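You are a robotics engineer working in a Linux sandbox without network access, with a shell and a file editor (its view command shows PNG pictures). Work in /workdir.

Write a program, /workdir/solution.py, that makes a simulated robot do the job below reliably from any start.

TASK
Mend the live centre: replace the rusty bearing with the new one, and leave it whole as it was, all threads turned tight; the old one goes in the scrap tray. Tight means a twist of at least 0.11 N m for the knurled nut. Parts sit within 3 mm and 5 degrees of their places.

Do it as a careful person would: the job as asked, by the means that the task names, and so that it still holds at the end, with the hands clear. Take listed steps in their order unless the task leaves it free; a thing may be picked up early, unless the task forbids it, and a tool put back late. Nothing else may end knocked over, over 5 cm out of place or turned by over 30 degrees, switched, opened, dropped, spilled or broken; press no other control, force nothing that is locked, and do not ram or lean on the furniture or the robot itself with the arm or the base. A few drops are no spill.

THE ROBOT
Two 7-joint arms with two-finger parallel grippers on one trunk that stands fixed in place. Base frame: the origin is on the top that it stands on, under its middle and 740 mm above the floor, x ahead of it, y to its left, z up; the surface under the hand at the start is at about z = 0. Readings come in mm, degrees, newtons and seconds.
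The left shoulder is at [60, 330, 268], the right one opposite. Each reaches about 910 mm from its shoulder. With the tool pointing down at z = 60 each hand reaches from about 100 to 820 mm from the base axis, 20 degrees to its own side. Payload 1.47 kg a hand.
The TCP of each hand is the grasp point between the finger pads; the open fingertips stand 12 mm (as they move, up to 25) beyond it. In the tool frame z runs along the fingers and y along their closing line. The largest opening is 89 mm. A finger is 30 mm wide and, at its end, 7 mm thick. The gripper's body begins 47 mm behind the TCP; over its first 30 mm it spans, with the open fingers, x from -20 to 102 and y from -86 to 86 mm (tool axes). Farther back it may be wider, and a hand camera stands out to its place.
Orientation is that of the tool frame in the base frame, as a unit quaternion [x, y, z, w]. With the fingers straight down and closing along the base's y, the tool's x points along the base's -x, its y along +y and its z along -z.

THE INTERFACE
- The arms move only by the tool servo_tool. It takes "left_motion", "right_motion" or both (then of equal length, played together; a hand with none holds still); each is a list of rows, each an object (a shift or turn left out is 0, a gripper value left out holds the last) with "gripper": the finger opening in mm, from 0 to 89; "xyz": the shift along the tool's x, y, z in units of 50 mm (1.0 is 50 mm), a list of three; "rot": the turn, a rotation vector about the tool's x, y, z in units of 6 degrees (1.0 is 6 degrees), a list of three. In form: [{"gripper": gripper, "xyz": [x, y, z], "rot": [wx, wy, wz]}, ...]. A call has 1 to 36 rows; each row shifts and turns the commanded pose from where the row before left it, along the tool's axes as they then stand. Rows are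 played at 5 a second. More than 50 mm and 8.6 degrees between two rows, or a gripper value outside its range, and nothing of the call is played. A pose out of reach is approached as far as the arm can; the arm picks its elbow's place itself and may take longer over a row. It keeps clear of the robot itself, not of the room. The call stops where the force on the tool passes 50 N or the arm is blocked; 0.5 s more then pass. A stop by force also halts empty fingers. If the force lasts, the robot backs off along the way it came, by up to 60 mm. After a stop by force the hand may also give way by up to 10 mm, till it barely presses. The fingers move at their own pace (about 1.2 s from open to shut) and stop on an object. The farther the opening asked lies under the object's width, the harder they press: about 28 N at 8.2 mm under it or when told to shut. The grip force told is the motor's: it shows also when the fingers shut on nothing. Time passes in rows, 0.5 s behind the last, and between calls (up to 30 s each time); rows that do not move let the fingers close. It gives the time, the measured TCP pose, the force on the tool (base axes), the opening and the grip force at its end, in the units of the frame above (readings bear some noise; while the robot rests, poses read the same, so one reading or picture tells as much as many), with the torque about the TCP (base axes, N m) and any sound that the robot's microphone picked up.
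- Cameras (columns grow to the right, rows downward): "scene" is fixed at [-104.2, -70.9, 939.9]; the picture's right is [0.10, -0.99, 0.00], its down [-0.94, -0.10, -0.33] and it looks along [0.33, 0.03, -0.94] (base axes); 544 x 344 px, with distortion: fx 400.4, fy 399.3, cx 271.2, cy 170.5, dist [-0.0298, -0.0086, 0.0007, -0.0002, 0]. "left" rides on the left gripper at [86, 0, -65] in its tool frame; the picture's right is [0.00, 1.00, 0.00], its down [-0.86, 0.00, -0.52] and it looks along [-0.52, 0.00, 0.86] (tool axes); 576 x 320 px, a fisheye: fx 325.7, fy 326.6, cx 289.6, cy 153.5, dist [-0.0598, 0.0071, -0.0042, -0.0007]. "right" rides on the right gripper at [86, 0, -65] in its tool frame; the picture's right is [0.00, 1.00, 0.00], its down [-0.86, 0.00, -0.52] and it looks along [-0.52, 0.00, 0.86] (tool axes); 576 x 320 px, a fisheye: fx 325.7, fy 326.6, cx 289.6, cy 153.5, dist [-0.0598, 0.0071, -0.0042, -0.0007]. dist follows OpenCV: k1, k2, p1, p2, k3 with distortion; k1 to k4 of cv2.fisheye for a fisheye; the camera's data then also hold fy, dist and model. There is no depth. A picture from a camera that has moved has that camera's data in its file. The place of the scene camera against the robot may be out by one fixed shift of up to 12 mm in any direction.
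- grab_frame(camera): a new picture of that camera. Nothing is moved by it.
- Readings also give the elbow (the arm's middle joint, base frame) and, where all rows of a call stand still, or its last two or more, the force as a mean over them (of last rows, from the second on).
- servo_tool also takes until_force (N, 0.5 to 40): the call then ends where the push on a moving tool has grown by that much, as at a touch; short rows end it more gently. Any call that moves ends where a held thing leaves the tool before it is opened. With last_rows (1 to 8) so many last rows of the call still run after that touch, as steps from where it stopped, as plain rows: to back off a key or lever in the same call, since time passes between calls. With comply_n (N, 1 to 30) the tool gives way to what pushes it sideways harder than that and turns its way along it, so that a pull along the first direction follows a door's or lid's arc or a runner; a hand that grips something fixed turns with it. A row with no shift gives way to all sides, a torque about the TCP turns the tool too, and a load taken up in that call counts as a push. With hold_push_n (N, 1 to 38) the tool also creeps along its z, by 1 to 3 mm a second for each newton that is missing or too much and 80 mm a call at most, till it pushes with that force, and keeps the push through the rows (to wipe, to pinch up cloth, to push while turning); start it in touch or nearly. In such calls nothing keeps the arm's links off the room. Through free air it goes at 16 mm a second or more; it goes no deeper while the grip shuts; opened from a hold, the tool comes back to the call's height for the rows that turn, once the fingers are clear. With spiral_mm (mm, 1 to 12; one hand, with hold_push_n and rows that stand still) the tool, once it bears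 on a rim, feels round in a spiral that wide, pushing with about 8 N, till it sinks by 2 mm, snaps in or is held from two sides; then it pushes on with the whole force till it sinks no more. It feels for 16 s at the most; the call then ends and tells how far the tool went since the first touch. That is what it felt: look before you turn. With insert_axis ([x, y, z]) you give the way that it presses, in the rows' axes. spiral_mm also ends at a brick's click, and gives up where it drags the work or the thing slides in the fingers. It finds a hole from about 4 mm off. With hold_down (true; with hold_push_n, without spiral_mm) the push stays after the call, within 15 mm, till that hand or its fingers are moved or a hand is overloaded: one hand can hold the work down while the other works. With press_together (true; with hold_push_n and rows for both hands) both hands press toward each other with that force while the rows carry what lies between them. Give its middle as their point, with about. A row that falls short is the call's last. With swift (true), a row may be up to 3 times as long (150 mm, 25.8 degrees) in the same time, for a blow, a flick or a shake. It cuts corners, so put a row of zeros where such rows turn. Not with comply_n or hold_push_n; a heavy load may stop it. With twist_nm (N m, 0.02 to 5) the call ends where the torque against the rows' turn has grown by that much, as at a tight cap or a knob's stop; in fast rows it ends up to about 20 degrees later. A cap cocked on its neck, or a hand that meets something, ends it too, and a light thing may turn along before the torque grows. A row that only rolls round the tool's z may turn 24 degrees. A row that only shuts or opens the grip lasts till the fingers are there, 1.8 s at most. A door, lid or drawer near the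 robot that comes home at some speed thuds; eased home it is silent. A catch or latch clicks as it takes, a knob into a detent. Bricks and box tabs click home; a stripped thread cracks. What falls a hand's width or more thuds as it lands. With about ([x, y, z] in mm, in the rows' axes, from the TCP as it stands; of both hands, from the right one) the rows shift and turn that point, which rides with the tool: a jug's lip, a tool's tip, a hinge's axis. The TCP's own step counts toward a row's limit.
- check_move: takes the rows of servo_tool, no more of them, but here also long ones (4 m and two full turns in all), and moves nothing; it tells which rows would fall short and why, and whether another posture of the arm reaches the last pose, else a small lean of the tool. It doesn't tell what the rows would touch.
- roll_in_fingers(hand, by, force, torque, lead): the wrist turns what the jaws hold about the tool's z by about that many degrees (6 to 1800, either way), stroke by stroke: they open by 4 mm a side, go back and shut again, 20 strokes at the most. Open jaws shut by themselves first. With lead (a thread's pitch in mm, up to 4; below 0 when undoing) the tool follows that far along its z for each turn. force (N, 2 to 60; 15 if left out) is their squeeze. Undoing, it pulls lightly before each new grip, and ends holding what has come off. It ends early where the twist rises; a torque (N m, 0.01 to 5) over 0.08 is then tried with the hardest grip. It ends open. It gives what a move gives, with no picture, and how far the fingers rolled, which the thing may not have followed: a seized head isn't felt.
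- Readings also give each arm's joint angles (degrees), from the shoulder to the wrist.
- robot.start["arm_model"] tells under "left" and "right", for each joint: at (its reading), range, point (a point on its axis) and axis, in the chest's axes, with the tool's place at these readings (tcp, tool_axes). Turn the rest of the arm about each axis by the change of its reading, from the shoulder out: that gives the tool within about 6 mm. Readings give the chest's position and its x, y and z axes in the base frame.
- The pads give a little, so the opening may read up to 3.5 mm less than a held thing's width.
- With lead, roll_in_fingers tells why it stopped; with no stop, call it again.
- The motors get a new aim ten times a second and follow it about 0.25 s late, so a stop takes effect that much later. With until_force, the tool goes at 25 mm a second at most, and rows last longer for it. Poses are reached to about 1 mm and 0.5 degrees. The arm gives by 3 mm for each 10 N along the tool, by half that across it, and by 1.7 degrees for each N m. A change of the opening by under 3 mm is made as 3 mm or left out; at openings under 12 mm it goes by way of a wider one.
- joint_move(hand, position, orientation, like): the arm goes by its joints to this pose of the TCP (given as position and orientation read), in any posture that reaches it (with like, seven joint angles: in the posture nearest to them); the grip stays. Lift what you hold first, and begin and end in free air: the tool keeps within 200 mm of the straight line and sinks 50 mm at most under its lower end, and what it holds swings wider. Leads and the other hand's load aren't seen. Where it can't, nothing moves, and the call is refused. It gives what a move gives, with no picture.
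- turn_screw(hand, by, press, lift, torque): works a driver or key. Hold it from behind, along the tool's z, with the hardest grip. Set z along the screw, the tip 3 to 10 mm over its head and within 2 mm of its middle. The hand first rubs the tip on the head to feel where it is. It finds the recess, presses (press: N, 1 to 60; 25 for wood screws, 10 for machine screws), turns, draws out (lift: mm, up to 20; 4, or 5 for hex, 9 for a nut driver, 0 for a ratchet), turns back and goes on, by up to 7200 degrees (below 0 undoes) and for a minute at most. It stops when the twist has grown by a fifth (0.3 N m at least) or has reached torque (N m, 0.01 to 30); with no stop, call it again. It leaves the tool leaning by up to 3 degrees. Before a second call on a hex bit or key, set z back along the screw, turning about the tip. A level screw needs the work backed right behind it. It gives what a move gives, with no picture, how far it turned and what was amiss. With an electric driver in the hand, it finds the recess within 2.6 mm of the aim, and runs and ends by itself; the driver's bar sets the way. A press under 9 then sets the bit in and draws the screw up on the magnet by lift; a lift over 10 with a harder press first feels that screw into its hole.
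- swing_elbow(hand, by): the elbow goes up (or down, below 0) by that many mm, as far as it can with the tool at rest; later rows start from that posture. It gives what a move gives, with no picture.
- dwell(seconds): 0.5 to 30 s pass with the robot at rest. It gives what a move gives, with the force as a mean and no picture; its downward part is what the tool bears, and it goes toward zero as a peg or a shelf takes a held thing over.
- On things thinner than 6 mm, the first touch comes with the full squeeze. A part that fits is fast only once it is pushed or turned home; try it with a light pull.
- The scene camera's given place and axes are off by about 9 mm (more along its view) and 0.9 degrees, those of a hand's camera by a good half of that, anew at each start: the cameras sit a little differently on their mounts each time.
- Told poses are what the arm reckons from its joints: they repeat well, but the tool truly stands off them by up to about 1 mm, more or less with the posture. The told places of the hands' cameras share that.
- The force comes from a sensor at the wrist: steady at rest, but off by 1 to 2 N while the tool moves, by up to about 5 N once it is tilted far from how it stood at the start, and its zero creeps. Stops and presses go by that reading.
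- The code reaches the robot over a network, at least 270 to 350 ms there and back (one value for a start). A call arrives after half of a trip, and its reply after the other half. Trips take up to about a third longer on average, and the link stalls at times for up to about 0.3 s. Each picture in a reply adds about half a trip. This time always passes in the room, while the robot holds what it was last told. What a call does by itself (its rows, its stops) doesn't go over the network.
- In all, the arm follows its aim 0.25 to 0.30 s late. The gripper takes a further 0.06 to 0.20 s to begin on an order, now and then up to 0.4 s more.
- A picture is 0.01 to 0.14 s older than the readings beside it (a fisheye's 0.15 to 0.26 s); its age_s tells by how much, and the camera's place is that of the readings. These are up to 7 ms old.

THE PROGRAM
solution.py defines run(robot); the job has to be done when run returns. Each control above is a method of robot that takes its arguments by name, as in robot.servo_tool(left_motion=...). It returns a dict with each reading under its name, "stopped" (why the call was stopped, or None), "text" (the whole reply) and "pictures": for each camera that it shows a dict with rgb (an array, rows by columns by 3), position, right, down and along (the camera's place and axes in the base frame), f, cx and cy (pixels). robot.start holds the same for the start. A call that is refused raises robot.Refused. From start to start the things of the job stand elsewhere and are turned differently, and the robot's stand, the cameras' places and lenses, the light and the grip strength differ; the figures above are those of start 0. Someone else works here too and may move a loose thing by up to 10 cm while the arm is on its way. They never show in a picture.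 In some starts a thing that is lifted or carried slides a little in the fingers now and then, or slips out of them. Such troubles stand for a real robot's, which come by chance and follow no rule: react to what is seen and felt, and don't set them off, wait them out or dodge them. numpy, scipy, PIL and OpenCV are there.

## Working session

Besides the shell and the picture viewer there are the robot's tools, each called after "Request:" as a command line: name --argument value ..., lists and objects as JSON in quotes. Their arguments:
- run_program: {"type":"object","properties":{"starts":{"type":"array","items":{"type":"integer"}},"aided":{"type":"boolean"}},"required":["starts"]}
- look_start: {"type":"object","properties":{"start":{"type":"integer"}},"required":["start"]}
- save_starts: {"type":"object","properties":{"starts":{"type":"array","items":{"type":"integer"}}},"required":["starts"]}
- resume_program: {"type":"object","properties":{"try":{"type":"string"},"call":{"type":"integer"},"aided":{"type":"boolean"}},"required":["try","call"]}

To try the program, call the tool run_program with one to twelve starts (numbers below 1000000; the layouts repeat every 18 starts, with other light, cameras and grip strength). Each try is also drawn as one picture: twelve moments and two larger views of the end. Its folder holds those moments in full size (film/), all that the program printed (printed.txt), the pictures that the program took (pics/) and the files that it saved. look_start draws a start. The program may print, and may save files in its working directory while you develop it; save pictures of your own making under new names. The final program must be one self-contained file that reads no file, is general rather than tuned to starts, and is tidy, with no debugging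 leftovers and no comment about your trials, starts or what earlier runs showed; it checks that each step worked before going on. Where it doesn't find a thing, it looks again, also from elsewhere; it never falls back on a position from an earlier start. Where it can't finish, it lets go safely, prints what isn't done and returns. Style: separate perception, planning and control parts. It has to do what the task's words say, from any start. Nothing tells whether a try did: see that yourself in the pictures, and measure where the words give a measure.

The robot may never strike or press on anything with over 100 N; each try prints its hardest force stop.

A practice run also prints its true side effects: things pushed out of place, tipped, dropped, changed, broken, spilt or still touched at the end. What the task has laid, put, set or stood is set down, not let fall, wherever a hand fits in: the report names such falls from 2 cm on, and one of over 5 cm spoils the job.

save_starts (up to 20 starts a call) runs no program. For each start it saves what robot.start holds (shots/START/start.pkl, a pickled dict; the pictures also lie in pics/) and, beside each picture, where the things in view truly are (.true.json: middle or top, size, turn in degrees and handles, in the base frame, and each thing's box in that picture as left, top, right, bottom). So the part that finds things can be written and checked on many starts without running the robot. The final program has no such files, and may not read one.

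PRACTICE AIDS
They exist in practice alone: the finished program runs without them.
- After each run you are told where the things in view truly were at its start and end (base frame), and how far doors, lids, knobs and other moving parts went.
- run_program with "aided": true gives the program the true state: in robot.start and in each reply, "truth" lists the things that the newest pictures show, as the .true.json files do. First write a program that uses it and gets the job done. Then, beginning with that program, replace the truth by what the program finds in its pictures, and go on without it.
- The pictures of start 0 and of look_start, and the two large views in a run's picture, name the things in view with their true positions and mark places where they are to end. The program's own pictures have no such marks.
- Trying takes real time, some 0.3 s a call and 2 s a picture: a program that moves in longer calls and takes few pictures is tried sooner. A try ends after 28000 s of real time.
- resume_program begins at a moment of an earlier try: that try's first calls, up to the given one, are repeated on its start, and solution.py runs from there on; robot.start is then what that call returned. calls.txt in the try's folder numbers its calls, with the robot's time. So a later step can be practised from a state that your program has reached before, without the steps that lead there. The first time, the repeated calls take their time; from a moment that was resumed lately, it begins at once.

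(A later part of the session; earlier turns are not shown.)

```bash
cd /workdir && cat src/e_job.py
```

```text
# ======================================================================================
# The job
# ======================================================================================

SURVEY_HEIGHT = 400
HOVER = 60             # height of the fingertips while the hand looks at a loose part
ABOVE_TIP = TIP_TOP + 9
WELL_SEEN, FAINTLY_SEEN = 0.78, 0.5
SNUG_TORQUE, TIGHT_TORQUE, LEAST_TORQUE = 0.08, 0.20, 0.15


class GiveUp(Exception):
    """The job can't be finished."""


class Job:
    def __init__(self, robot):
        self.robot = robot
        self.arms = [Arm(robot, name) for name in ('left', 'right')]
        self.plan = self.worker = self.active = None
        self.lean = 0.0
        self.lost = {}       # part -> the point where it left the fingers
        self.missed = set()  # parts that the fingers looked for on the spindle in vain
        self.steps = [('find the live centre, the tray and the new bearing', self.survey),
                      ('measure the spindle', self.measure_spindle),
                      *((f'take off the {part.name}', lambda part=part: self.strip(part)) for part in (NUT, CONE, SEALED, SLEEVE)),
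                      ('lay the rusty bearing in the scrap tray', self.scrap),
                      *((f'fit the {part.name}', lambda part=part: self.fit(part)) for part in (NEW, SLEEVE, SEALED, CONE)),
                      ('screw the knurled nut tight', self.fasten),
                      ('see that the rusty bearing lies in the tray', self.check_tray)]

    def run(self):
        try:
            while self.steps:
                self.attempt(*self.steps[0])
                self.steps.pop(0)
        except GiveUp as reason:
            print(f'Stopped: {reason}. Not done: {"; ".join(name for name, _ in self.steps)}.')
        else:
            print('The live centre is mended and the rusty bearing lies in the scrap tray.')
        finally:
            self.withdraw()

    def attempt(self, name, step, tries=8):
        """Each step starts from what is known to be where, so it can simply be tried again."""
        for _ in range(tries):
            try:
                return step()
            except (Setback, self.robot.Refused) as setback:
                print(f'Trying to {name}: {setback}.')
                self.back_off(isinstance(setback, Slipped))
        raise GiveUp(f'could not {name}')

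    def back_off(self, slipped):
        """After a setback: note a lost part, and rise clear of whatever the hand is at."""
        arm = self.active
        if arm is None:
            return
        if slipped:
            part = arm.hold.part
            self.lost[part] = arm.held_place.middle
            self.plan.loose.pop(part, None)
            arm.open(approach_opening(part))
        try:
            self.rise(arm)
        except Slipped:
            self.back_off(True)
        except Setback as setback:
            print(f'Backing off: {setback}.')

    def rise(self, arm):
        """Straight up till fingers and held part are above the spindle, if near it, else above the loose parts."""
        lowest = min(arm.tcp[2] - finger_reach(arm.opening), arm.held_bottom if arm.hold else math.inf)
        height = ABOVE_TIP if level_distance(arm.tcp, self.plan.stand.middle) < 70 else HOVER
        if lowest < height - 3:
            if arm.hold and arm.lower(lowest - height, step=4, force=20):
                part = arm.hold.part
                arm.open(approach_opening(part))
                self.lost[part] = arm.tcp
                return self.rise(arm)
            arm.move(arm.aimed if arm.hold else arm.aimed.shifted((height - lowest) * UP))

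    def withdraw(self):
        """Leave with empty hands, clear of everything."""
        arm = self.active
        for _ in range(3):
            try:
                if arm and arm.hold:
                    self.lay_aside(arm)
                if arm:
                    self.rise(arm)
                    self.lift_high(arm)
                return
            except (Setback, GiveUp, self.robot.Refused) as setback:
                self.back_off(isinstance(setback, Slipped))

    # ---- getting about

    def other(self, arm):
        return self.arms[1 - self.arms.index(arm)]

    def go(self, arm, poses, above=0.0):
        """Travel to the first of the poses that the robot can get to, stopping `above` it. Returns that pose."""
        self.use(arm)
        for pose in poses:
            stop = pose.shifted(above * UP)
            for legs, _ in zip(self.plan.routes(arm.linkage, arm.aimed, stop, float(arm.opening), arm.hold), range(3)):
                if arm.can_pass([*legs[0], *legs[1], stop, pose]):
                    arm.follow(legs)
                    return pose
        raise Setback(f'the {arm.name} hand finds no way to where it is needed')

    def lift_high(self, arm):
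        """Bring the hand up over everything on the bench."""
        if arm.tcp[2] < 340:
            offset = (arm.tcp - arm.linkage.shoulder) * (1, 1, 0)
            swing, radius = float(bearing_of(offset)), np.clip(np.linalg.norm(offset), 300, 480)
            self.go(arm, [Pose(at_height(arm.linkage.shoulder + radius * direction(swing + aside), 380), swing + aside)
                          for aside in (0, -25 * arm.linkage.inward, 25 * arm.linkage.inward)])

    def use(self, arm):
        """Make this the arm that moves: the other one is parked out of its way."""
        if arm is self.active:
            return
        idle = self.other(arm)
        if not idle.parked:
            if idle is self.active:
                self.lift_high(idle)
            swing = idle.linkage.inward * float(bearing_of(idle.tcp - idle.linkage.shoulder))
            idle.assume(idle.linkage.parked_posture(self.plan.parking_swing(idle.linkage, swing)))
            idle.parked = True
        if arm.parked:
            swing = arm.linkage.inward * float(bearing_of(arm.tcp - arm.linkage.shoulder))
            arm.assume(arm.linkage.working_posture(max(swing, -30)))
            arm.parked = False
        self.active = arm

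    def arm_for(self, point, preferred):
        """The preferred arm if it reaches a thing lying at this point, else the one that does best."""
        def slack(arm):
            return min(arm.linkage.slack_above(point, height) for height in (25, 85))

        return preferred if slack(preferred) > 3 else max(self.arms, key=slack)

    def view_of(self, arm, target, height, heading=None):
        self.go(arm, self.plan.viewpoints(arm.linkage, arm.pose, target, height, heading, float(arm.opening)))
        return arm.look()

    # ---- finding things

    def survey(self):
        """Look round from above with both hands, map the bench and choose the arm that does the work."""
        bench, views = BenchMap(), []
        for arm in self.arms:
            arm.open(FULL_OPENING)
            views += self.look_round(arm, arm.pose.at_height(SURVEY_HEIGHT))
        for view in views:
            bench.add(view)
        plate, plate_score = bench.find_rectangle(views, 'grey', PLATE_TOP, PLATE_SIZE)
        tray, tray_score = bench.find_rectangle(views, 'red', TRAY_TOP / 2, TRAY_SIZE)
        if min(plate_score, tray_score) < 0.45:
            for arm in self.arms:
                arm.move(arm.pose.shifted(40 * unit((arm.linkage.shoulder - arm.tcp) * (1, 1, 0)) * (level_distance(arm.tcp, arm.linkage.shoulder) > 300)))
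            raise Setback('the live centre or the tray is not in sight')
        self.plan = Planner(bench, Stand(plate.middle, plate.angle), tray, [arm.linkage for arm in self.arms])
        place, quality = best_of(self.sight(view, NEW) for view in views)
        if quality > WELL_SEEN:
            self.plan.loose[NEW] = place
        else:
            self.lost[NEW] = plate.middle
        able = [arm for arm in self.arms if self.plan.working_lean(arm.linkage) is not None]
        if not able:
            raise GiveUp('neither hand has room at the spindle')
        self.worker = min(able, key=lambda arm: abs(level_distance(arm.linkage.shoulder, plate.middle) - 430))

    @staticmethod
    def look_round(arm, pose):
        """Pictures all round, taken while the hand turns on the spot."""
        outward = float(bearing_of(pose.tcp - arm.linkage.shoulder))
        arm.move(replace(pose, heading=arm.pose.heading))
        views = []
        for twist in arm.winding * np.array([120, 60, 0, -60, -120]):
            with suppress(Setback):  # a picture from short of the pose serves as well
                arm.move(Pose(pose.tcp, outward + twist))
            views.append(arm.look())
        return views

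    def measure_spindle(self):
        """Look at the stand from several sides, and fit its place together with the mount of the camera."""
        arm, plan, sightings = self.worker, self.plan, []
        outward = float(bearing_of(plan.stand.middle - arm.linkage.shoulder))
        sense = arm.winding
        for height, twist in ((260, 110), (260, 0), (260, -110), (150, -110), (150, -40), (150, 110), (150, 40)):
            view = self.view_of(arm, plan.stand.middle, height, outward + sense * twist)
            seen, quality = align_stand(view, plan.stand, plan.stack, 16)
            if quality > 0.4:
                sightings.append((view, seen))
                plan.stand = Stand(at_height(np.median([s.middle for _, s in sightings], 0), 0), seen.angle)
        if len(sightings) < 4:
            raise Setback('the live centre was not recognised from close by')
        plan.stand, quality = calibrate(arm.camera, sightings, plan.stack)
        self.lean = plan.working_lean(arm.linkage)
        if quality < 0.5 or self.lean is None:
            raise Setback('the pictures of the live centre do not agree')

    def sight(self, view, part, axes=(UP,), **where):
        return find_lying(view, part, self.plan.floors(**where), self.plan.stand, self.plan.stack, axes)

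    def spot(self, view, part, **where):
        """The likeliest place of a loose part in a picture, upright or not, and its quality."""
        place, quality = self.sight(view, part, **where)
        if quality < 0.88:
            other, other_quality = self.sight(view, part, resting_axes(part), **where)
            if other_quality > quality + 0.06:
                return other, other_quality
        return place, quality

    def inspect(self, part, point):
        """Look closely at the point, from two sides unless the part plainly stands there. Returns place and quality."""
        arm = self.arm_for(point, self.active)
        views = [self.view_of(arm, point, 150)]
        place, quality = self.spot(views[0], part, near=point, within=45)
        if quality < FAINTLY_SEEN or quality > 0.88 and place.tilt < 3:
            return place, quality
        twist = arm.linkage.twist(arm.tcp, arm.pose.heading)
        views.append(self.view_of(arm, place.middle, 150, arm.pose.heading - math.copysign(100, twist)))
        starts = [place, self.spot(views[1], part, near=point, within=45)[0]]
        return best_of(fit_lying(views, part, start, TUMBLED_SPREAD, self.plan.stand) for start in starts if start)

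    def search_views(self, point):
        """Pictures of the bench in a widening search about a point."""
        for height in (200, 300):
            arm = self.arm_for(point, self.active)
            outward = float(bearing_of(point - arm.linkage.shoulder))
            for twist in sorted((-120, 0, 120), key=lambda t: abs(t - arm.linkage.twist(arm.tcp, arm.pose.heading))):
                yield self.view_of(arm, point, height, outward + twist)
        for arm in (self.active, self.other(self.active)):
            for swing in (45, -10):
                tcp = at_height(arm.linkage.shoulder + 360 * direction(arm.linkage.inward * swing), SURVEY_HEIGHT)
                if self.plan.over_bench(tcp, 90):
                    pose = self.go(arm, [Pose(tcp, arm.linkage.inward * swing)])
                    yield from self.look_round(arm, pose)

    def search_bench(self, part, point):
        """The place of a part on the bench, or None. A doubtful find counts only once the search is over."""
        finds = []
        for view in self.search_views(point):
            guess, quality = self.spot(view, part)
            if quality > FAINTLY_SEEN + 0.1 and all(level_distance(guess.middle, old) > 25 for old, _ in finds):
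                try:
                    finds.append((guess.middle, self.inspect(part, guess.middle)))
                except Setback:
                    finds.append((guess.middle, (None, 0.0)))
                if finds[-1][1][1] > WELL_SEEN:
                    break
        place, quality = best_of(fit for _, fit in finds)
        return place if quality > FAINTLY_SEEN + 0.1 else None

    def find(self, part):
        """Find a part that is not where it was known to be: on the spindle or anywhere on the bench."""
        plan, point = self.plan, self.lost[part]
        self.active.open(FULL_OPENING)
        if part in plan.stack:
            plan.stack.remove(part)
        by_spindle = level_distance(point, plan.stand.middle) < 25
        on_shaft = by_spindle and part not in self.missed and self.see_on_shaft(part)
        place = None if on_shaft else self.search_bench(part, point)
        if place:
            plan.loose[part] = place
        elif by_spindle:
            plan.stack.append(part)
        else:
            raise Setback(f'the {part.name} is nowhere to be seen')
        self.missed.discard(part)
        del self.lost[part]

    def see_on_shaft(self, part):
        """The place of the part on the spindle if it is seen there, else None. Bare steel can pass for the spindle itself."""
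        arm, stand = self.worker, self.plan.stand
        place, quality = find_on_shaft(self.view_of(arm, stand.middle, 165), part, stand)
        return place if quality > (0.62 if part.colour == 'steel' else 0.35) else None

    def find_tray(self, arm):
        """See where the tray is now; it may have been moved."""
        plan = self.plan
        for height, turn in ((170, None), (260, 0), (260, 120), (260, -120)):
            heading = None if turn is None else float(bearing_of(plan.tray.middle - arm.linkage.shoulder)) + turn
            view = self.view_of(arm, plan.tray.middle, height, heading)
            tray, score = plan.bench.find_rectangle([view], 'red', TRAY_TOP / 2, TRAY_SIZE, near=plan.tray.middle)
            if score > 0.3:
                plan.tray = tray
            if score > 0.55:
                return
        raise Setback('the tray is not in sight')

    # ---- taking and laying

    def pick(self, part, preferred):
        """Take a loose part off the bench, with the preferred arm if it reaches. Returns the arm."""
        plan, pose = self.plan, None
        for _ in range(5):
            place = plan.loose[part]
            arm = self.arm_for(place.middle, preferred)
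            if pose is None or arm is not self.active:
                self.use(arm)
                arm.open(approach_opening(part))
< truncated lines 309-374 >
...      self.set_down(arm, self.go(arm, poses, above=HOVER))

    def grip_on_spindle(self, arm, hold):
        """Shut the fingers on a part of the stack. They centre on it, which tells where the axis lies along their closing line."""
        zero, stand = arm.force, self.plan.stand
        arm.shut_on(hold)
        arm.yield_sideways(zero)
        closing = direction(arm.pose.heading + 90)
        self.plan.stand = replace(stand, middle=stand.middle + 0.4 * closing * np.clip((arm.tcp - stand.middle) @ closing, -1.5, 1.5))

    def lift_off(self, part):
        """Take the topmost part off the spindle."""
        arm, plan = self.worker, self.plan
        self.use(arm)
        arm.open(approach_opening(part))
        hold = grasp_hold(part, self.lean)
        pose = self.go(arm, plan.spindle_poses(arm.linkage, arm.pose, hold, part.seat), above=ABOVE_TIP + 6 - part.seat)
        place, quality = find_on_shaft(arm.look(), part, plan.stand)
        if quality > FAINTLY_SEEN and place.middle[2] - part.height / 2 > part.seat + (2.5 if part is NUT else 6):
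            pose = hold.pose_for(at_height(plan.stand.middle, place.middle[2]), pose.heading, pose.lean)
        arm.settle(pose.at_height(arm.aimed.tcp[2]))
        if arm.lower(arm.aimed.tcp[2] - pose.tcp[2], step=4, force=6) and arm.tcp[2] > pose.tcp[2] + 2.5:
            self.lost[part] = plan.stand.middle
            raise Setback(f'the fingers met something on their way to the {part.name}')
        zero = arm.force
        try:
            self.grip_on_spindle(arm, hold)
        except Setback:
            self.lost[part] = plan.stand.middle
            self.missed.add(part)
            raise
        if part is NUT:
            self.unscrew(arm, pose.tcp[2] - hold.pose_for(NUT.seated(plan.stand.middle).middle, 0, self.lean).tcp[2])
        arm.hold, _ = learn_hold(arm.look(), arm.hold, plan.stand)
        plan.stack.remove(part)
        for _ in range(5):
            if not arm.lower(arm.held_bottom - ABOVE_TIP, step=4, force=14):
                return
            arm.yield_sideways(zero)
        plan.stack.append(part)
        arm.open(approach_opening(part))
        raise Setback(f'the {part.name} sticks on the spindle')

    def in_hand(self, part, preferred):
        """Get the part into a hand from wherever it is. Returns the arm."""
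        arm = self.active
        if arm.hold and arm.hold.part is not part:
            self.lay_aside(arm)
        if arm.hold:
            return arm
        if part in self.lost:
            self.find(part)
        if part in self.plan.stack:
            self.lift_off(part)
            return self.worker
        return self.pick(part, preferred)

    def bring_to_worker(self, part):
        """Get the part into the worker's hand, held so that it can go on the spindle."""
        for _ in range(5):
            arm = self.in_hand(part, self.worker)
            self.check_hold(arm)
            if arm is self.worker and self.holds_well(arm):
                return
            self.lay_aside(arm)
        raise Setback(f'the {part.name} does not come to sit well in the fingers')

    def holds_well(self, arm):
        part = arm.hold.part
        offset = arm.hold.place.middle - grasp_hold(part, self.lean).place.middle
        return abs(arm.hold.upright_lean - self.lean) < 4 and abs(offset[0]) < 5 and -3 < offset[2] < 0.45 * min(part.height, 20)

    # ---- the steps

    def strip(self, part):
        """Take a part off the spindle and see it standing on the mat, out of the way."""
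        plan = self.plan
        for _ in range(4):
            if part in self.lost:
                self.find(part)
            place = plan.loose.get(part)
            if place and place.tilt < 8 and level_distance(place.middle, plan.stand.middle) > 60 + part.radius:
                return
            self.lay_aside(self.in_hand(part, self.worker))
        raise Setback(f'the {part.name} does not come to stand on the mat')

    def scrap(self):
        """Set the rusty bearing down in the tray, by way of the mat and the other arm if need be."""
        plan = self.plan
        for _ in range(4):
            taker = self.tray_arm()
            arm = self.in_hand(RUSTY, taker)
            if arm is taker:
                self.find_tray(arm)
                poses = plan.tray_layings(arm.linkage, arm.pose, arm.hold)
                if poses:
                    pose = self.go(arm, poses, above=HOVER)
                    tray, score = plan.bench.find_rectangle([arm.look()], 'red', TRAY_TOP / 2, TRAY_SIZE, near=plan.tray.middle)
                    if score < 0.2 or tray.distance(arm.held_place.middle) > -RUSTY.radius - 4:
                        continue
                    self.set_down(arm, pose)
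                    if RUSTY in self.lost:
                        self.find(RUSTY)
                    if self.in_tray():
                        return
                    continue
            self.lay_aside(arm, taker=self.tray_arm(), near=(plan.stand.middle + plan.tray.middle) / 2)
        raise Setback('the rusty bearing does not come to lie in the tray')

    def tray_arm(self):
        """The arm that reaches well into the tray, the worker if it does."""
        tray = self.plan.tray
        spots = tray.middle + grid(around(40, 5), around(40, 5), [0])
        spots = spots[tray.distance(spots) < -RUSTY.radius - 20]
        slack = {arm: np.minimum(arm.linkage.slack_above(spots, 30), arm.linkage.slack_above(spots, 90)).max() for arm in self.arms}
        return self.worker if slack[self.worker] > 12 else max(slack, key=slack.get)

    def in_tray(self):
        place = self.plan.loose.get(RUSTY)
        return place is not None and place.middle[2] < TRAY_TOP and self.plan.tray.distance(place.middle) < -10

    def check_tray(self):
        arm = self.active
        arm.open(FULL_OPENING)
        self.find_tray(self.arm_for(self.plan.tray.middle, arm))
        place, quality = self.sight(self.active.look(), RUSTY, near=self.plan.tray.middle, within=90)
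        if quality > FAINTLY_SEEN:
            self.plan.loose[RUSTY] = place
        else:
            self.plan.loose.pop(RUSTY, None)
            self.lost[RUSTY] = self.plan.tray.middle
            self.find(RUSTY)
        if not self.in_tray():
            self.scrap()

    def line_up(self, part):
        """Hold the part upright just over the tip of the spindle, both measured in the same picture."""
        arm, plan = self.worker, self.plan
        self.bring_to_worker(part)
        pose = self.go(arm, plan.spindle_poses(arm.linkage, arm.pose, arm.hold, part.seat), above=ABOVE_TIP - part.seat)
        view = self.check_hold(arm)
        if not self.holds_well(arm):
            raise Setback(f'the {part.name} has shifted in the fingers')
        seen, quality = align_stand(view, plan.stand, plan.stack, 2)
        ahead = direction(pose.heading)
        axis = plan.stand.middle + 0.5 * (quality > 0.4) * ahead * ((seen.middle - plan.stand.middle) @ ahead)
        arm.settle(arm.hold.pose_for(at_height(axis, TIP_TOP + 5 + part.height / 2), pose.heading, arm.hold.upright_lean))

    def thread_on(self, arm, depth):
        """Lower the held part along the spindle till its underside bears at about this height. Where it
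        catches on an edge, lean on that and step the way it pushes; on a flat, try a little to each side."""
        zero, home, part = arm.force, arm.aimed, arm.hold.part
        nudges = (size * direction(home.heading + angle) for size in (1.8, 3.4) for angle in (0.0, 180, 90, 270))
        for _ in range(24):
            touched = arm.lower(arm.held_bottom - depth + 4, step=1.25)
            if arm.held_bottom > depth + 1.5 or not touched:
                self.check_hold(arm)
            if touched and arm.held_bottom < depth + 1.5:
                return
            if arm.held_bottom < depth + 1.5 or abs(arm.hold.upright_lean - home.lean) > 9:
                break
            arm.feel([arm.aimed.shifted(-1.2 * UP)], 1)
            push = arm.force - zero
            if np.hypot(*push[:2]) > 0.6:
                arm.feel([arm.aimed.shifted(0.8 * unit(push * (1, 1, 0))).at_height(arm.tcp[2] + 0.6)], 1)
            elif push[2] > 1.5:
                nudge = next(nudges, None)
                if nudge is None:
                    break
                arm.feel([arm.aimed.shifted(3.5 * UP), home.shifted(nudge).at_height(arm.aimed.tcp[2] + 3.5)], 1.5)
        self.rise(arm)
        self.lay_aside(arm)
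        raise Setback(f'the {part.name} does not go down the spindle')

    def fit(self, part):
        arm = self.worker
        self.line_up(part)
        self.thread_on(arm, part.seat)
        arm.open(approach_opening(part))
        self.plan.stack.append(part)
        self.rise(arm)
        place, quality = find_on_shaft(arm.look(), part, self.plan.stand)
        if quality > WELL_SEEN and place.middle[2] - part.height / 2 > part.seat + 6:
            raise Setback(f'the {part.name} is not down on its seat')

    # ---- the nut

    def nut_pose(self, heading, rise):
        """The pose that holds the nut when it stands this far above its seat."""
        return grasp_hold(NUT, self.lean).pose_for(NUT.seated(self.plan.stand.middle).middle + rise * UP, heading, self.lean)

    def turn_nut(self, arm, turn, turn_step=8.4, **options):
        """Turn the held nut about the spindle (anticlockwise above zero), following the thread.
        Returns how far the hand turned, and whether it was stopped."""
        start, before = arm.aimed, arm.pose.heading
        middle = start.tcp + start.axes @ arm.hold.place.middle
        shares = np.linspace(0, turn, math.ceil(abs(turn) / min(turn_step, 8.0)) + 1)[1:]
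        stopped = arm.feel([arm.hold.pose_for(middle + share / 360 * THREAD_PITCH * UP, start.heading + share, start.lean)
                            for share in shares], 5, **options)
        return turn / 2 + wrap(arm.pose.heading - before - turn / 2), stopped

    def regrip_nut(self, arm, heading, rise):
        arm.open(NUT.width + 9)
        goal = self.nut_pose(heading, rise)
        turn = arm.linkage.twist(goal.tcp, heading) - arm.linkage.twist(arm.tcp, arm.aimed.heading)
        arm.follow([[self.nut_pose(heading - left, rise) for left in np.linspace(turn, 0, math.ceil(abs(turn) / 8) + 2)[1:]]])
        if level_distance(arm.tcp, goal.tcp) > 0.7:
            arm.settle(goal)
        self.grip_on_spindle(arm, grasp_hold(NUT, self.lean))

    def nut_is_caught(self, arm):
        """A light pull tells whether the thread holds the nut."""
        start = arm.aimed
        caught = arm.lower(-4, force=4.5)
        if caught:
            arm.feel([start], 2)
        return caught

    def nut_window(self, arm):
        window = self.plan.spindle_window(arm.linkage, NUT, self.lean)
        return window[0], window[-1]

    def unscrew(self, arm, rise):
        """Turn the nut off stroke by stroke; it ends held and free."""
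        first, last = self.nut_window(arm)
        while rise < THREAD_LENGTH + 3 * THREAD_PITCH:
            if rise > THREAD_LENGTH - 2 * THREAD_PITCH and not self.nut_is_caught(arm):
                return
            if wrap(arm.pose.heading - (first + last) / 2) > (first - last) / 2 + 10:
                self.regrip_nut(arm, first, min(rise, THREAD_LENGTH))
            turned, _ = self.turn_nut(arm, last - first)
            rise += max(turned, 20) / 360 * THREAD_PITCH
        arm.open(approach_opening(NUT))
        raise Setback('the nut does not come off')

    def fasten(self):
        """Start the nut on its thread, run it down and turn it tight."""
        arm, plan = self.worker, self.plan
        if NUT not in plan.stack or NUT in self.lost:
            self.line_up(NUT)
            self.thread_on(arm, NUT.seat + THREAD_LENGTH - 0.3)
            arm.feel([arm.aimed.shifted(-1.0 * UP)], 1)
            plan.stack.append(NUT)
            rise = float(THREAD_LENGTH)
        else:
            rise = self.nut_rise()
            arm.open(approach_opening(NUT))
            pose = self.go(arm, plan.spindle_poses(arm.linkage, arm.pose, grasp_hold(NUT, self.lean), NUT.seat + rise), above=25)
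            arm.lower(25, step=2.5, force=6)
            arm.shut_on(grasp_hold(NUT, self.lean))
        try:
            self.run_down(arm, rise)
            torque = self.tighten(arm)
        finally:
            arm.open(NUT.width + 12)
        self.rise(arm)
        rise = self.nut_rise()
        if torque < LEAST_TORQUE or rise > 2.5:
            raise Setback(f'the nut took {torque:.2f} N m and stands {rise:.1f} mm above its seat')
        print(f'The nut was turned tight with {torque:.2f} N m.')

    def nut_rise(self):
        """How far the nut is seen to stand above its seat."""
        place = self.see_on_shaft(NUT) or self.see_on_shaft(NUT)
        if place is None:
            self.lost[NUT] = self.plan.stand.middle
            raise Setback('the nut is not seen on the spindle')
        return float(np.clip(place.middle[2] - NUT.height / 2 - NUT.seat, 0, THREAD_LENGTH + 3))

    def run_down(self, arm, rise):
        """Turn the nut down its thread till it is snug."""
        first, last = self.nut_window(arm)
        caught, total = False, 0.0
        while total < (THREAD_LENGTH / THREAD_PITCH + 3) * 360:
            turn = (first - last) / 2 - wrap(arm.pose.heading - (first + last) / 2)
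            turned, stopped = self.turn_nut(arm, min(turn, -5), twist_nm=SNUG_TORQUE)
            total -= min(turned, -20)
            rise = max(0.0, rise + turned / 360 * THREAD_PITCH)
            if stopped and rise < 2 * THREAD_PITCH:
                return
            if not caught and total > 170:
                caught = self.nut_is_caught(arm)
                if not caught:
                    rise = THREAD_LENGTH
                    arm.lower(7)
                    arm.feel([arm.aimed.shifted(-1.0 * UP)], 1)
                    if total > 900:
                        self.lost[NUT] = self.plan.stand.middle
                        raise Setback('the nut does not catch its thread')
                    self.turn_nut(arm, last - first)
                    continue
            self.regrip_nut(arm, last, rise)
        raise Setback('the nut does not come snug')

    def tighten(self, arm):
        """Turn on in small steps, reading the torque at rest after each. Returns the highest reading."""
        first, last = self.nut_window(arm)
        best = 0.0
        for _ in range(3):
            self.regrip_nut(arm, min(last, (first + last) / 2 + 30), 0.0)
            zero = arm.torque[2]
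            for _ in range(20):
                self.turn_nut(arm, -3 if best < 0.1 else -1.5)
                best = max(best, float(arm.torque[2] - zero))
                if best >= TIGHT_TORQUE:
                    return best
            if best >= LEAST_TORQUE:
                break
        return best


def run(robot):
    Job(robot).run()
```

```bash
cd /workdir && sed -n 300,380p src/e_job.py; cat src/d_control.py
```

```text
    def pick(self, part, preferred):
        """Take a loose part off the bench, with the preferred arm if it reaches. Returns the arm."""
        plan, pose = self.plan, None
        for _ in range(5):
            place = plan.loose[part]
            arm = self.arm_for(place.middle, preferred)
            if pose is None or arm is not self.active:
                self.use(arm)
                arm.open(approach_opening(part))
                poses = plan.grasps(arm.linkage, arm.pose, part, place, self.lean if arm is self.worker else 0.0)
                pose = self.go(arm, poses, above=HOVER)
            seen = self.see_again(arm.look(), part, place)
            if seen is None:
                self.lost[part] = plan.loose.pop(part).middle
                raise Setback(f'the {part.name} is no longer where it was')
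            plan.loose[part] = seen
            if level_distance(seen.middle, place.middle) > 10:
                pose = None
                continue
            pose = plan.grasp_pose(part, seen, pose.heading, pose.lean)
            arm.settle(pose.shifted((part.depth(seen.axis) + part.depth(-seen.axis) + 5) * UP), tolerance=0.7)
            if arm.lower(arm.aimed.tcp[2] - pose.tcp[2], step=2.5, force=5) and arm.tcp[2] > pose.tcp[2] + 2.5:
                raise Setback(f'the fingers met something on their way to the {part.name}')
            arm.shut_on(plan.hold_from(part, seen, arm.pose))
            del plan.loose[part]
            arm.hold, _ = learn_hold(arm.look(), arm.hold, plan.stand)
            self.rise(arm)
            return arm
        raise Setback(f'the {part.name} does not stay put')

    def see_again(self, view, part, place):
        """A fresh fix of a part that was last seen at this place."""
        if place.tilt >= 8:
            seen, quality = fit_lying([view], part, place, (2, 2, 1, 2, 2, 2), self.plan.stand)
            return seen if quality > FAINTLY_SEEN - 0.1 else None
        for within, least in ((10, FAINTLY_SEEN + 0.1), (160, WELL_SEEN)):
            seen, quality = self.sight(view, part, near=place.middle, within=within)
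            if quality > least:
                return seen
        return None

    def check_hold(self, arm):
        """See how the part sits in the fingers now. Returns the picture."""
        view = arm.look()
        hold, quality = find_in_hand(view, arm.hold, self.plan.stand)
        if quality > 0.3:
            arm.hold = hold
        return view

    def set_down(self, arm, pose):
        """Lower the held part from above the pose till it bears on the floor, let go and rise."""
        floor = (pose.tcp + pose.axes @ arm.hold.place.middle)[2] - arm.hold.part.depth(pose.axes @ arm.hold.place.axis)
        self.check_hold(arm)
        part = arm.hold.part
        touched = arm.lower(arm.held_bottom - floor - 10, step=5, force=5) or arm.lower(16)
        if arm.held_bottom > floor + 4:
            self.check_hold(arm)
        if not touched or arm.held_bottom > floor + (6 if abs(pose.lean) < 25 else 18):
            self.plan.blocked.append(arm.held_place.middle)
            raise Setback(f'the {part.name} did not come down on a free floor')
        place = Place(at_height(arm.held_place.middle, floor + part.height / 2), UP)
        upright = arm.held_place.tilt < 10
        arm.open(approach_opening(part))
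        self.lost[part] = place.middle
        self.rise(arm)
        seen = self.see_again(arm.look(), part, place) if upright else None
        if seen:
            self.plan.loose[part] = seen
            del self.lost[part]

    def lay_aside(self, arm, taker=None, near=None):
        """Set the held part on a free spot of the mat that the taker, by default the worker, reaches."""
        near = self.plan.stand.middle if near is None else near
        poses = self.plan.free_layings(arm.linkage, arm.pose, arm.hold, [(taker or self.worker).linkage], near)
        self.set_down(arm, self.go(arm, poses, above=HOVER))

    def grip_on_spindle(self, arm, hold):
        """Shut the fingers on a part of the stack. They centre on it, which tells where the axis lies along their closing line."""
        zero, stand = arm.force, self.plan.stand
        arm.shut_on(hold)
        arm.yield_sideways(zero)


# ======================================================================================
# Control: moving one arm and feeling with it
# ======================================================================================

class Setback(Exception):
    """A step didn't work, but may be tried again."""


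class Slipped(Setback):
    """The held part left the fingers."""


class Arm:
    """One arm. It keeps track of the commanded pose, since the robot takes relative rows only."""
    SIDE_STIFFNESS = 6.5  # N per mm
    STILL = [{}, {}]

    def __init__(self, robot, name):
        self.robot, self.name = robot, name
        self.linkage, self.camera = Linkage(robot.start, name), Camera()
        self.hold = None
        self.parked = False
        self._read(robot.start)
        self._aim = self.tcp, self.axes

    def _read(self, reply):
        self.tcp, self.force, self.torque, self.joints, self.opening = (
            np.array(reply[f'{self.name}_{key}'], float) for key in
            ('position', 'contact_force', 'ft_torque', 'joint angles', 'opening'))
        self.axes = Rotation.from_quat(reply[f'{self.name}_orientation']).as_matrix()

    @property
    def pose(self):
        return Pose(self.tcp, float(bearing_of(self.axes[:, 0])), math.degrees(math.asin(self.axes[2, 0])))

    @property
    def aimed(self):
        """The commanded pose; under load it differs from the measured one."""
        tcp, axes = self._aim
        return Pose(tcp, float(bearing_of(axes[:, 0])), math.degrees(math.asin(axes[2, 0])))

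    @property
    def winding(self):
        """To which side the wrist is wound: 1 for anticlockwise seen from above, else -1."""
        return 1 if self.linkage.inward * self.joints[6] < 0 else -1

    @property
    def held_place(self):
        return Place(self.tcp + self.axes @ self.hold.place.middle, self.axes @ self.hold.place.axis)

    @property
    def held_bottom(self):
        return self.held_place.middle[2] - self.hold.part.depth(self.held_place.axis)

    def look(self):
        picture = self.robot.grab_frame(camera=self.name)['pictures'][self.name]
        return View(picture, self.camera, self.tcp, self.axes, float(self.opening), self.hold)

    # ---- rows

    def _rows(self, poses, step, turn_step=8.4):
        """Rows that lead from the commanded pose through the poses in steps of at most this size."""
        (tcp, axes), rows = self._aim, []
        for pose in poses:
            shift, turn = pose.tcp - tcp, Rotation.from_matrix(axes.T @ pose.axes).as_rotvec(degrees=True)
            count = max(1, math.ceil(np.linalg.norm(shift) / step - 1e-6), math.ceil(np.linalg.norm(turn) / turn_step))
            for _ in range(count):
                rows.append({'xyz': (shift @ axes / count / 50).tolist(), 'rot': (turn / count / 6).tolist()})
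                axes = axes @ turn_matrix(turn / count)
            tcp = pose.tcp
        return rows

    def play(self, rows, **options):
        """Play rows and tell whether they were stopped. Raises Slipped if the held part is gone."""
        for first in range(0, len(rows), 36):
            reply = self.robot.servo_tool(**{f'{self.name}_motion': rows[first:first + 36]}, **options)
            self._read(reply)
            tcp, axes = self._aim
            for row in rows[first:first + 36]:
                tcp = tcp + axes @ (50 * np.array(row.get('xyz', (0, 0, 0))))
                axes = axes @ turn_matrix(6 * np.array(row.get('rot', (0, 0, 0))))
            lost_track = reply['stopped'] or np.linalg.norm(tcp - self.tcp) > 12
            self._aim = (self.tcp, self.axes) if lost_track else (tcp, axes)
            if self.hold and ('left the tool' in (reply['stopped'] or '') or self.opening < self.hold.part.width - 7):
                raise Slipped(f'the {self.hold.part.name} slipped out of the fingers')
            if lost_track:
                return True
        return False

    def _resync(self, share):
        """In free air the measured pose scatters about the commanded one: let the record follow it."""
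        tcp, axes = self._aim
        turn = Rotation.from_matrix(axes.T @ self.axes).as_rotvec(degrees=True)
        self._aim = tcp + share * (self.tcp - tcp), axes @ turn_matrix(share * turn)

    # ---- moves in free air

    def can_pass(self, poses):
        """Ask the robot whether it can go through these poses."""
        reply = self.robot.check_move(**{f'{self.name}_motion': self._rows(poses, 1000, 90)[:36]})
        return not any('short' in key for key in reply)

    def follow(self, legs):
        """Go along the legs (lists of poses) with a halt between them; gently when something is held."""
        rows, (start, aim) = [], (self._aim, self._aim)
        for leg in legs:
            if len(leg) > 1 or np.linalg.norm(leg[0].tcp - aim[0]) > 1 or leg is legs[-1]:
                rows += self._rows(leg, 20 if self.hold else 35) + [{}]
                self._aim = aim = leg[-1].tcp, leg[-1].axes
        self._aim = start
        stopped, goal = self.play(rows + [{}]), legs[-1][-1]
        if stopped or np.linalg.norm(self.tcp - goal.tcp) > 6 or np.trace(self.axes.T @ goal.axes) < 2.995:
            self._resync(1)
            raise Setback(f'the {self.name} hand did not get where it was sent')
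        self._resync(0.5)

    def move(self, pose):
        self.follow([[pose]])

    def settle(self, pose, tolerance=0.45):
        """Go to a pose nearby and correct the last fraction of a millimetre."""
        for _ in range(4):
            self.move(pose)
            if level_distance(self.tcp, pose.tcp) < tolerance:
                break

    def assume(self, posture):
        """Go by the joints to a posture, in stages so short that the hand keeps to its arc."""
        start = self.joints
        count = max(1, math.ceil(max(np.abs(posture - start)[:6].max(), abs((posture - start)[[0, 2]].sum())) / 50))
        for joints in np.linspace(start, posture, count + 1)[1:]:
            tcp, axes = self.linkage.forward(joints)
            try:
                self._read(self.robot.joint_move(hand=self.name, position=tcp.tolist(), like=joints.tolist(),
                                                 orientation=Rotation.from_matrix(axes).as_quat().tolist()))
            except self.robot.Refused:
                return
            self._aim = self.tcp, self.axes

    # ---- moves in touch

    def feel(self, poses, step, turn_step=8.4, **options):
        """Go through the poses where a touch is expected; tells whether the move was stopped."""
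        return self.play(self._rows(poses, step, turn_step) + self.STILL, **options)

    def lower(self, distance, step=1.0, force=3.0):
        """Go straight down, or up for a distance below zero, till a touch; tells whether there was one."""
        return self.feel([self.aimed.shifted(-distance * UP)], step, until_force=force)

    def yield_sideways(self, zero):
        """Give way to a level force that has built up since the force read `zero`; returns the shift."""
        shift = (self.force - zero) * (1, 1, 0) / self.SIDE_STIFFNESS
        if np.linalg.norm(shift) < 0.35:
            return np.zeros(3)
        self.feel([self.aimed.shifted(shift)], 1.0)
        return shift

    # ---- fingers

    def open(self, opening):
        self.hold = None
        if abs(self.opening - opening) > 2:
            self.play([{'gripper': float(opening)}, {}])

    def shut_on(self, hold):
        """Shut the fingers with their full squeeze, and check by the opening that they have the part."""
        self.play([{'gripper': max(12.0, hold.part.width - 14.0)}] + self.STILL)
        if not -4.5 < self.opening - hold.part.width < 2.5:
            found = float(self.opening)
            self.open(approach_opening(hold.part))
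            raise Setback(f'the fingers shut to {found:.0f} mm, not on the {hold.part.name}')
        self.hold = hold
```

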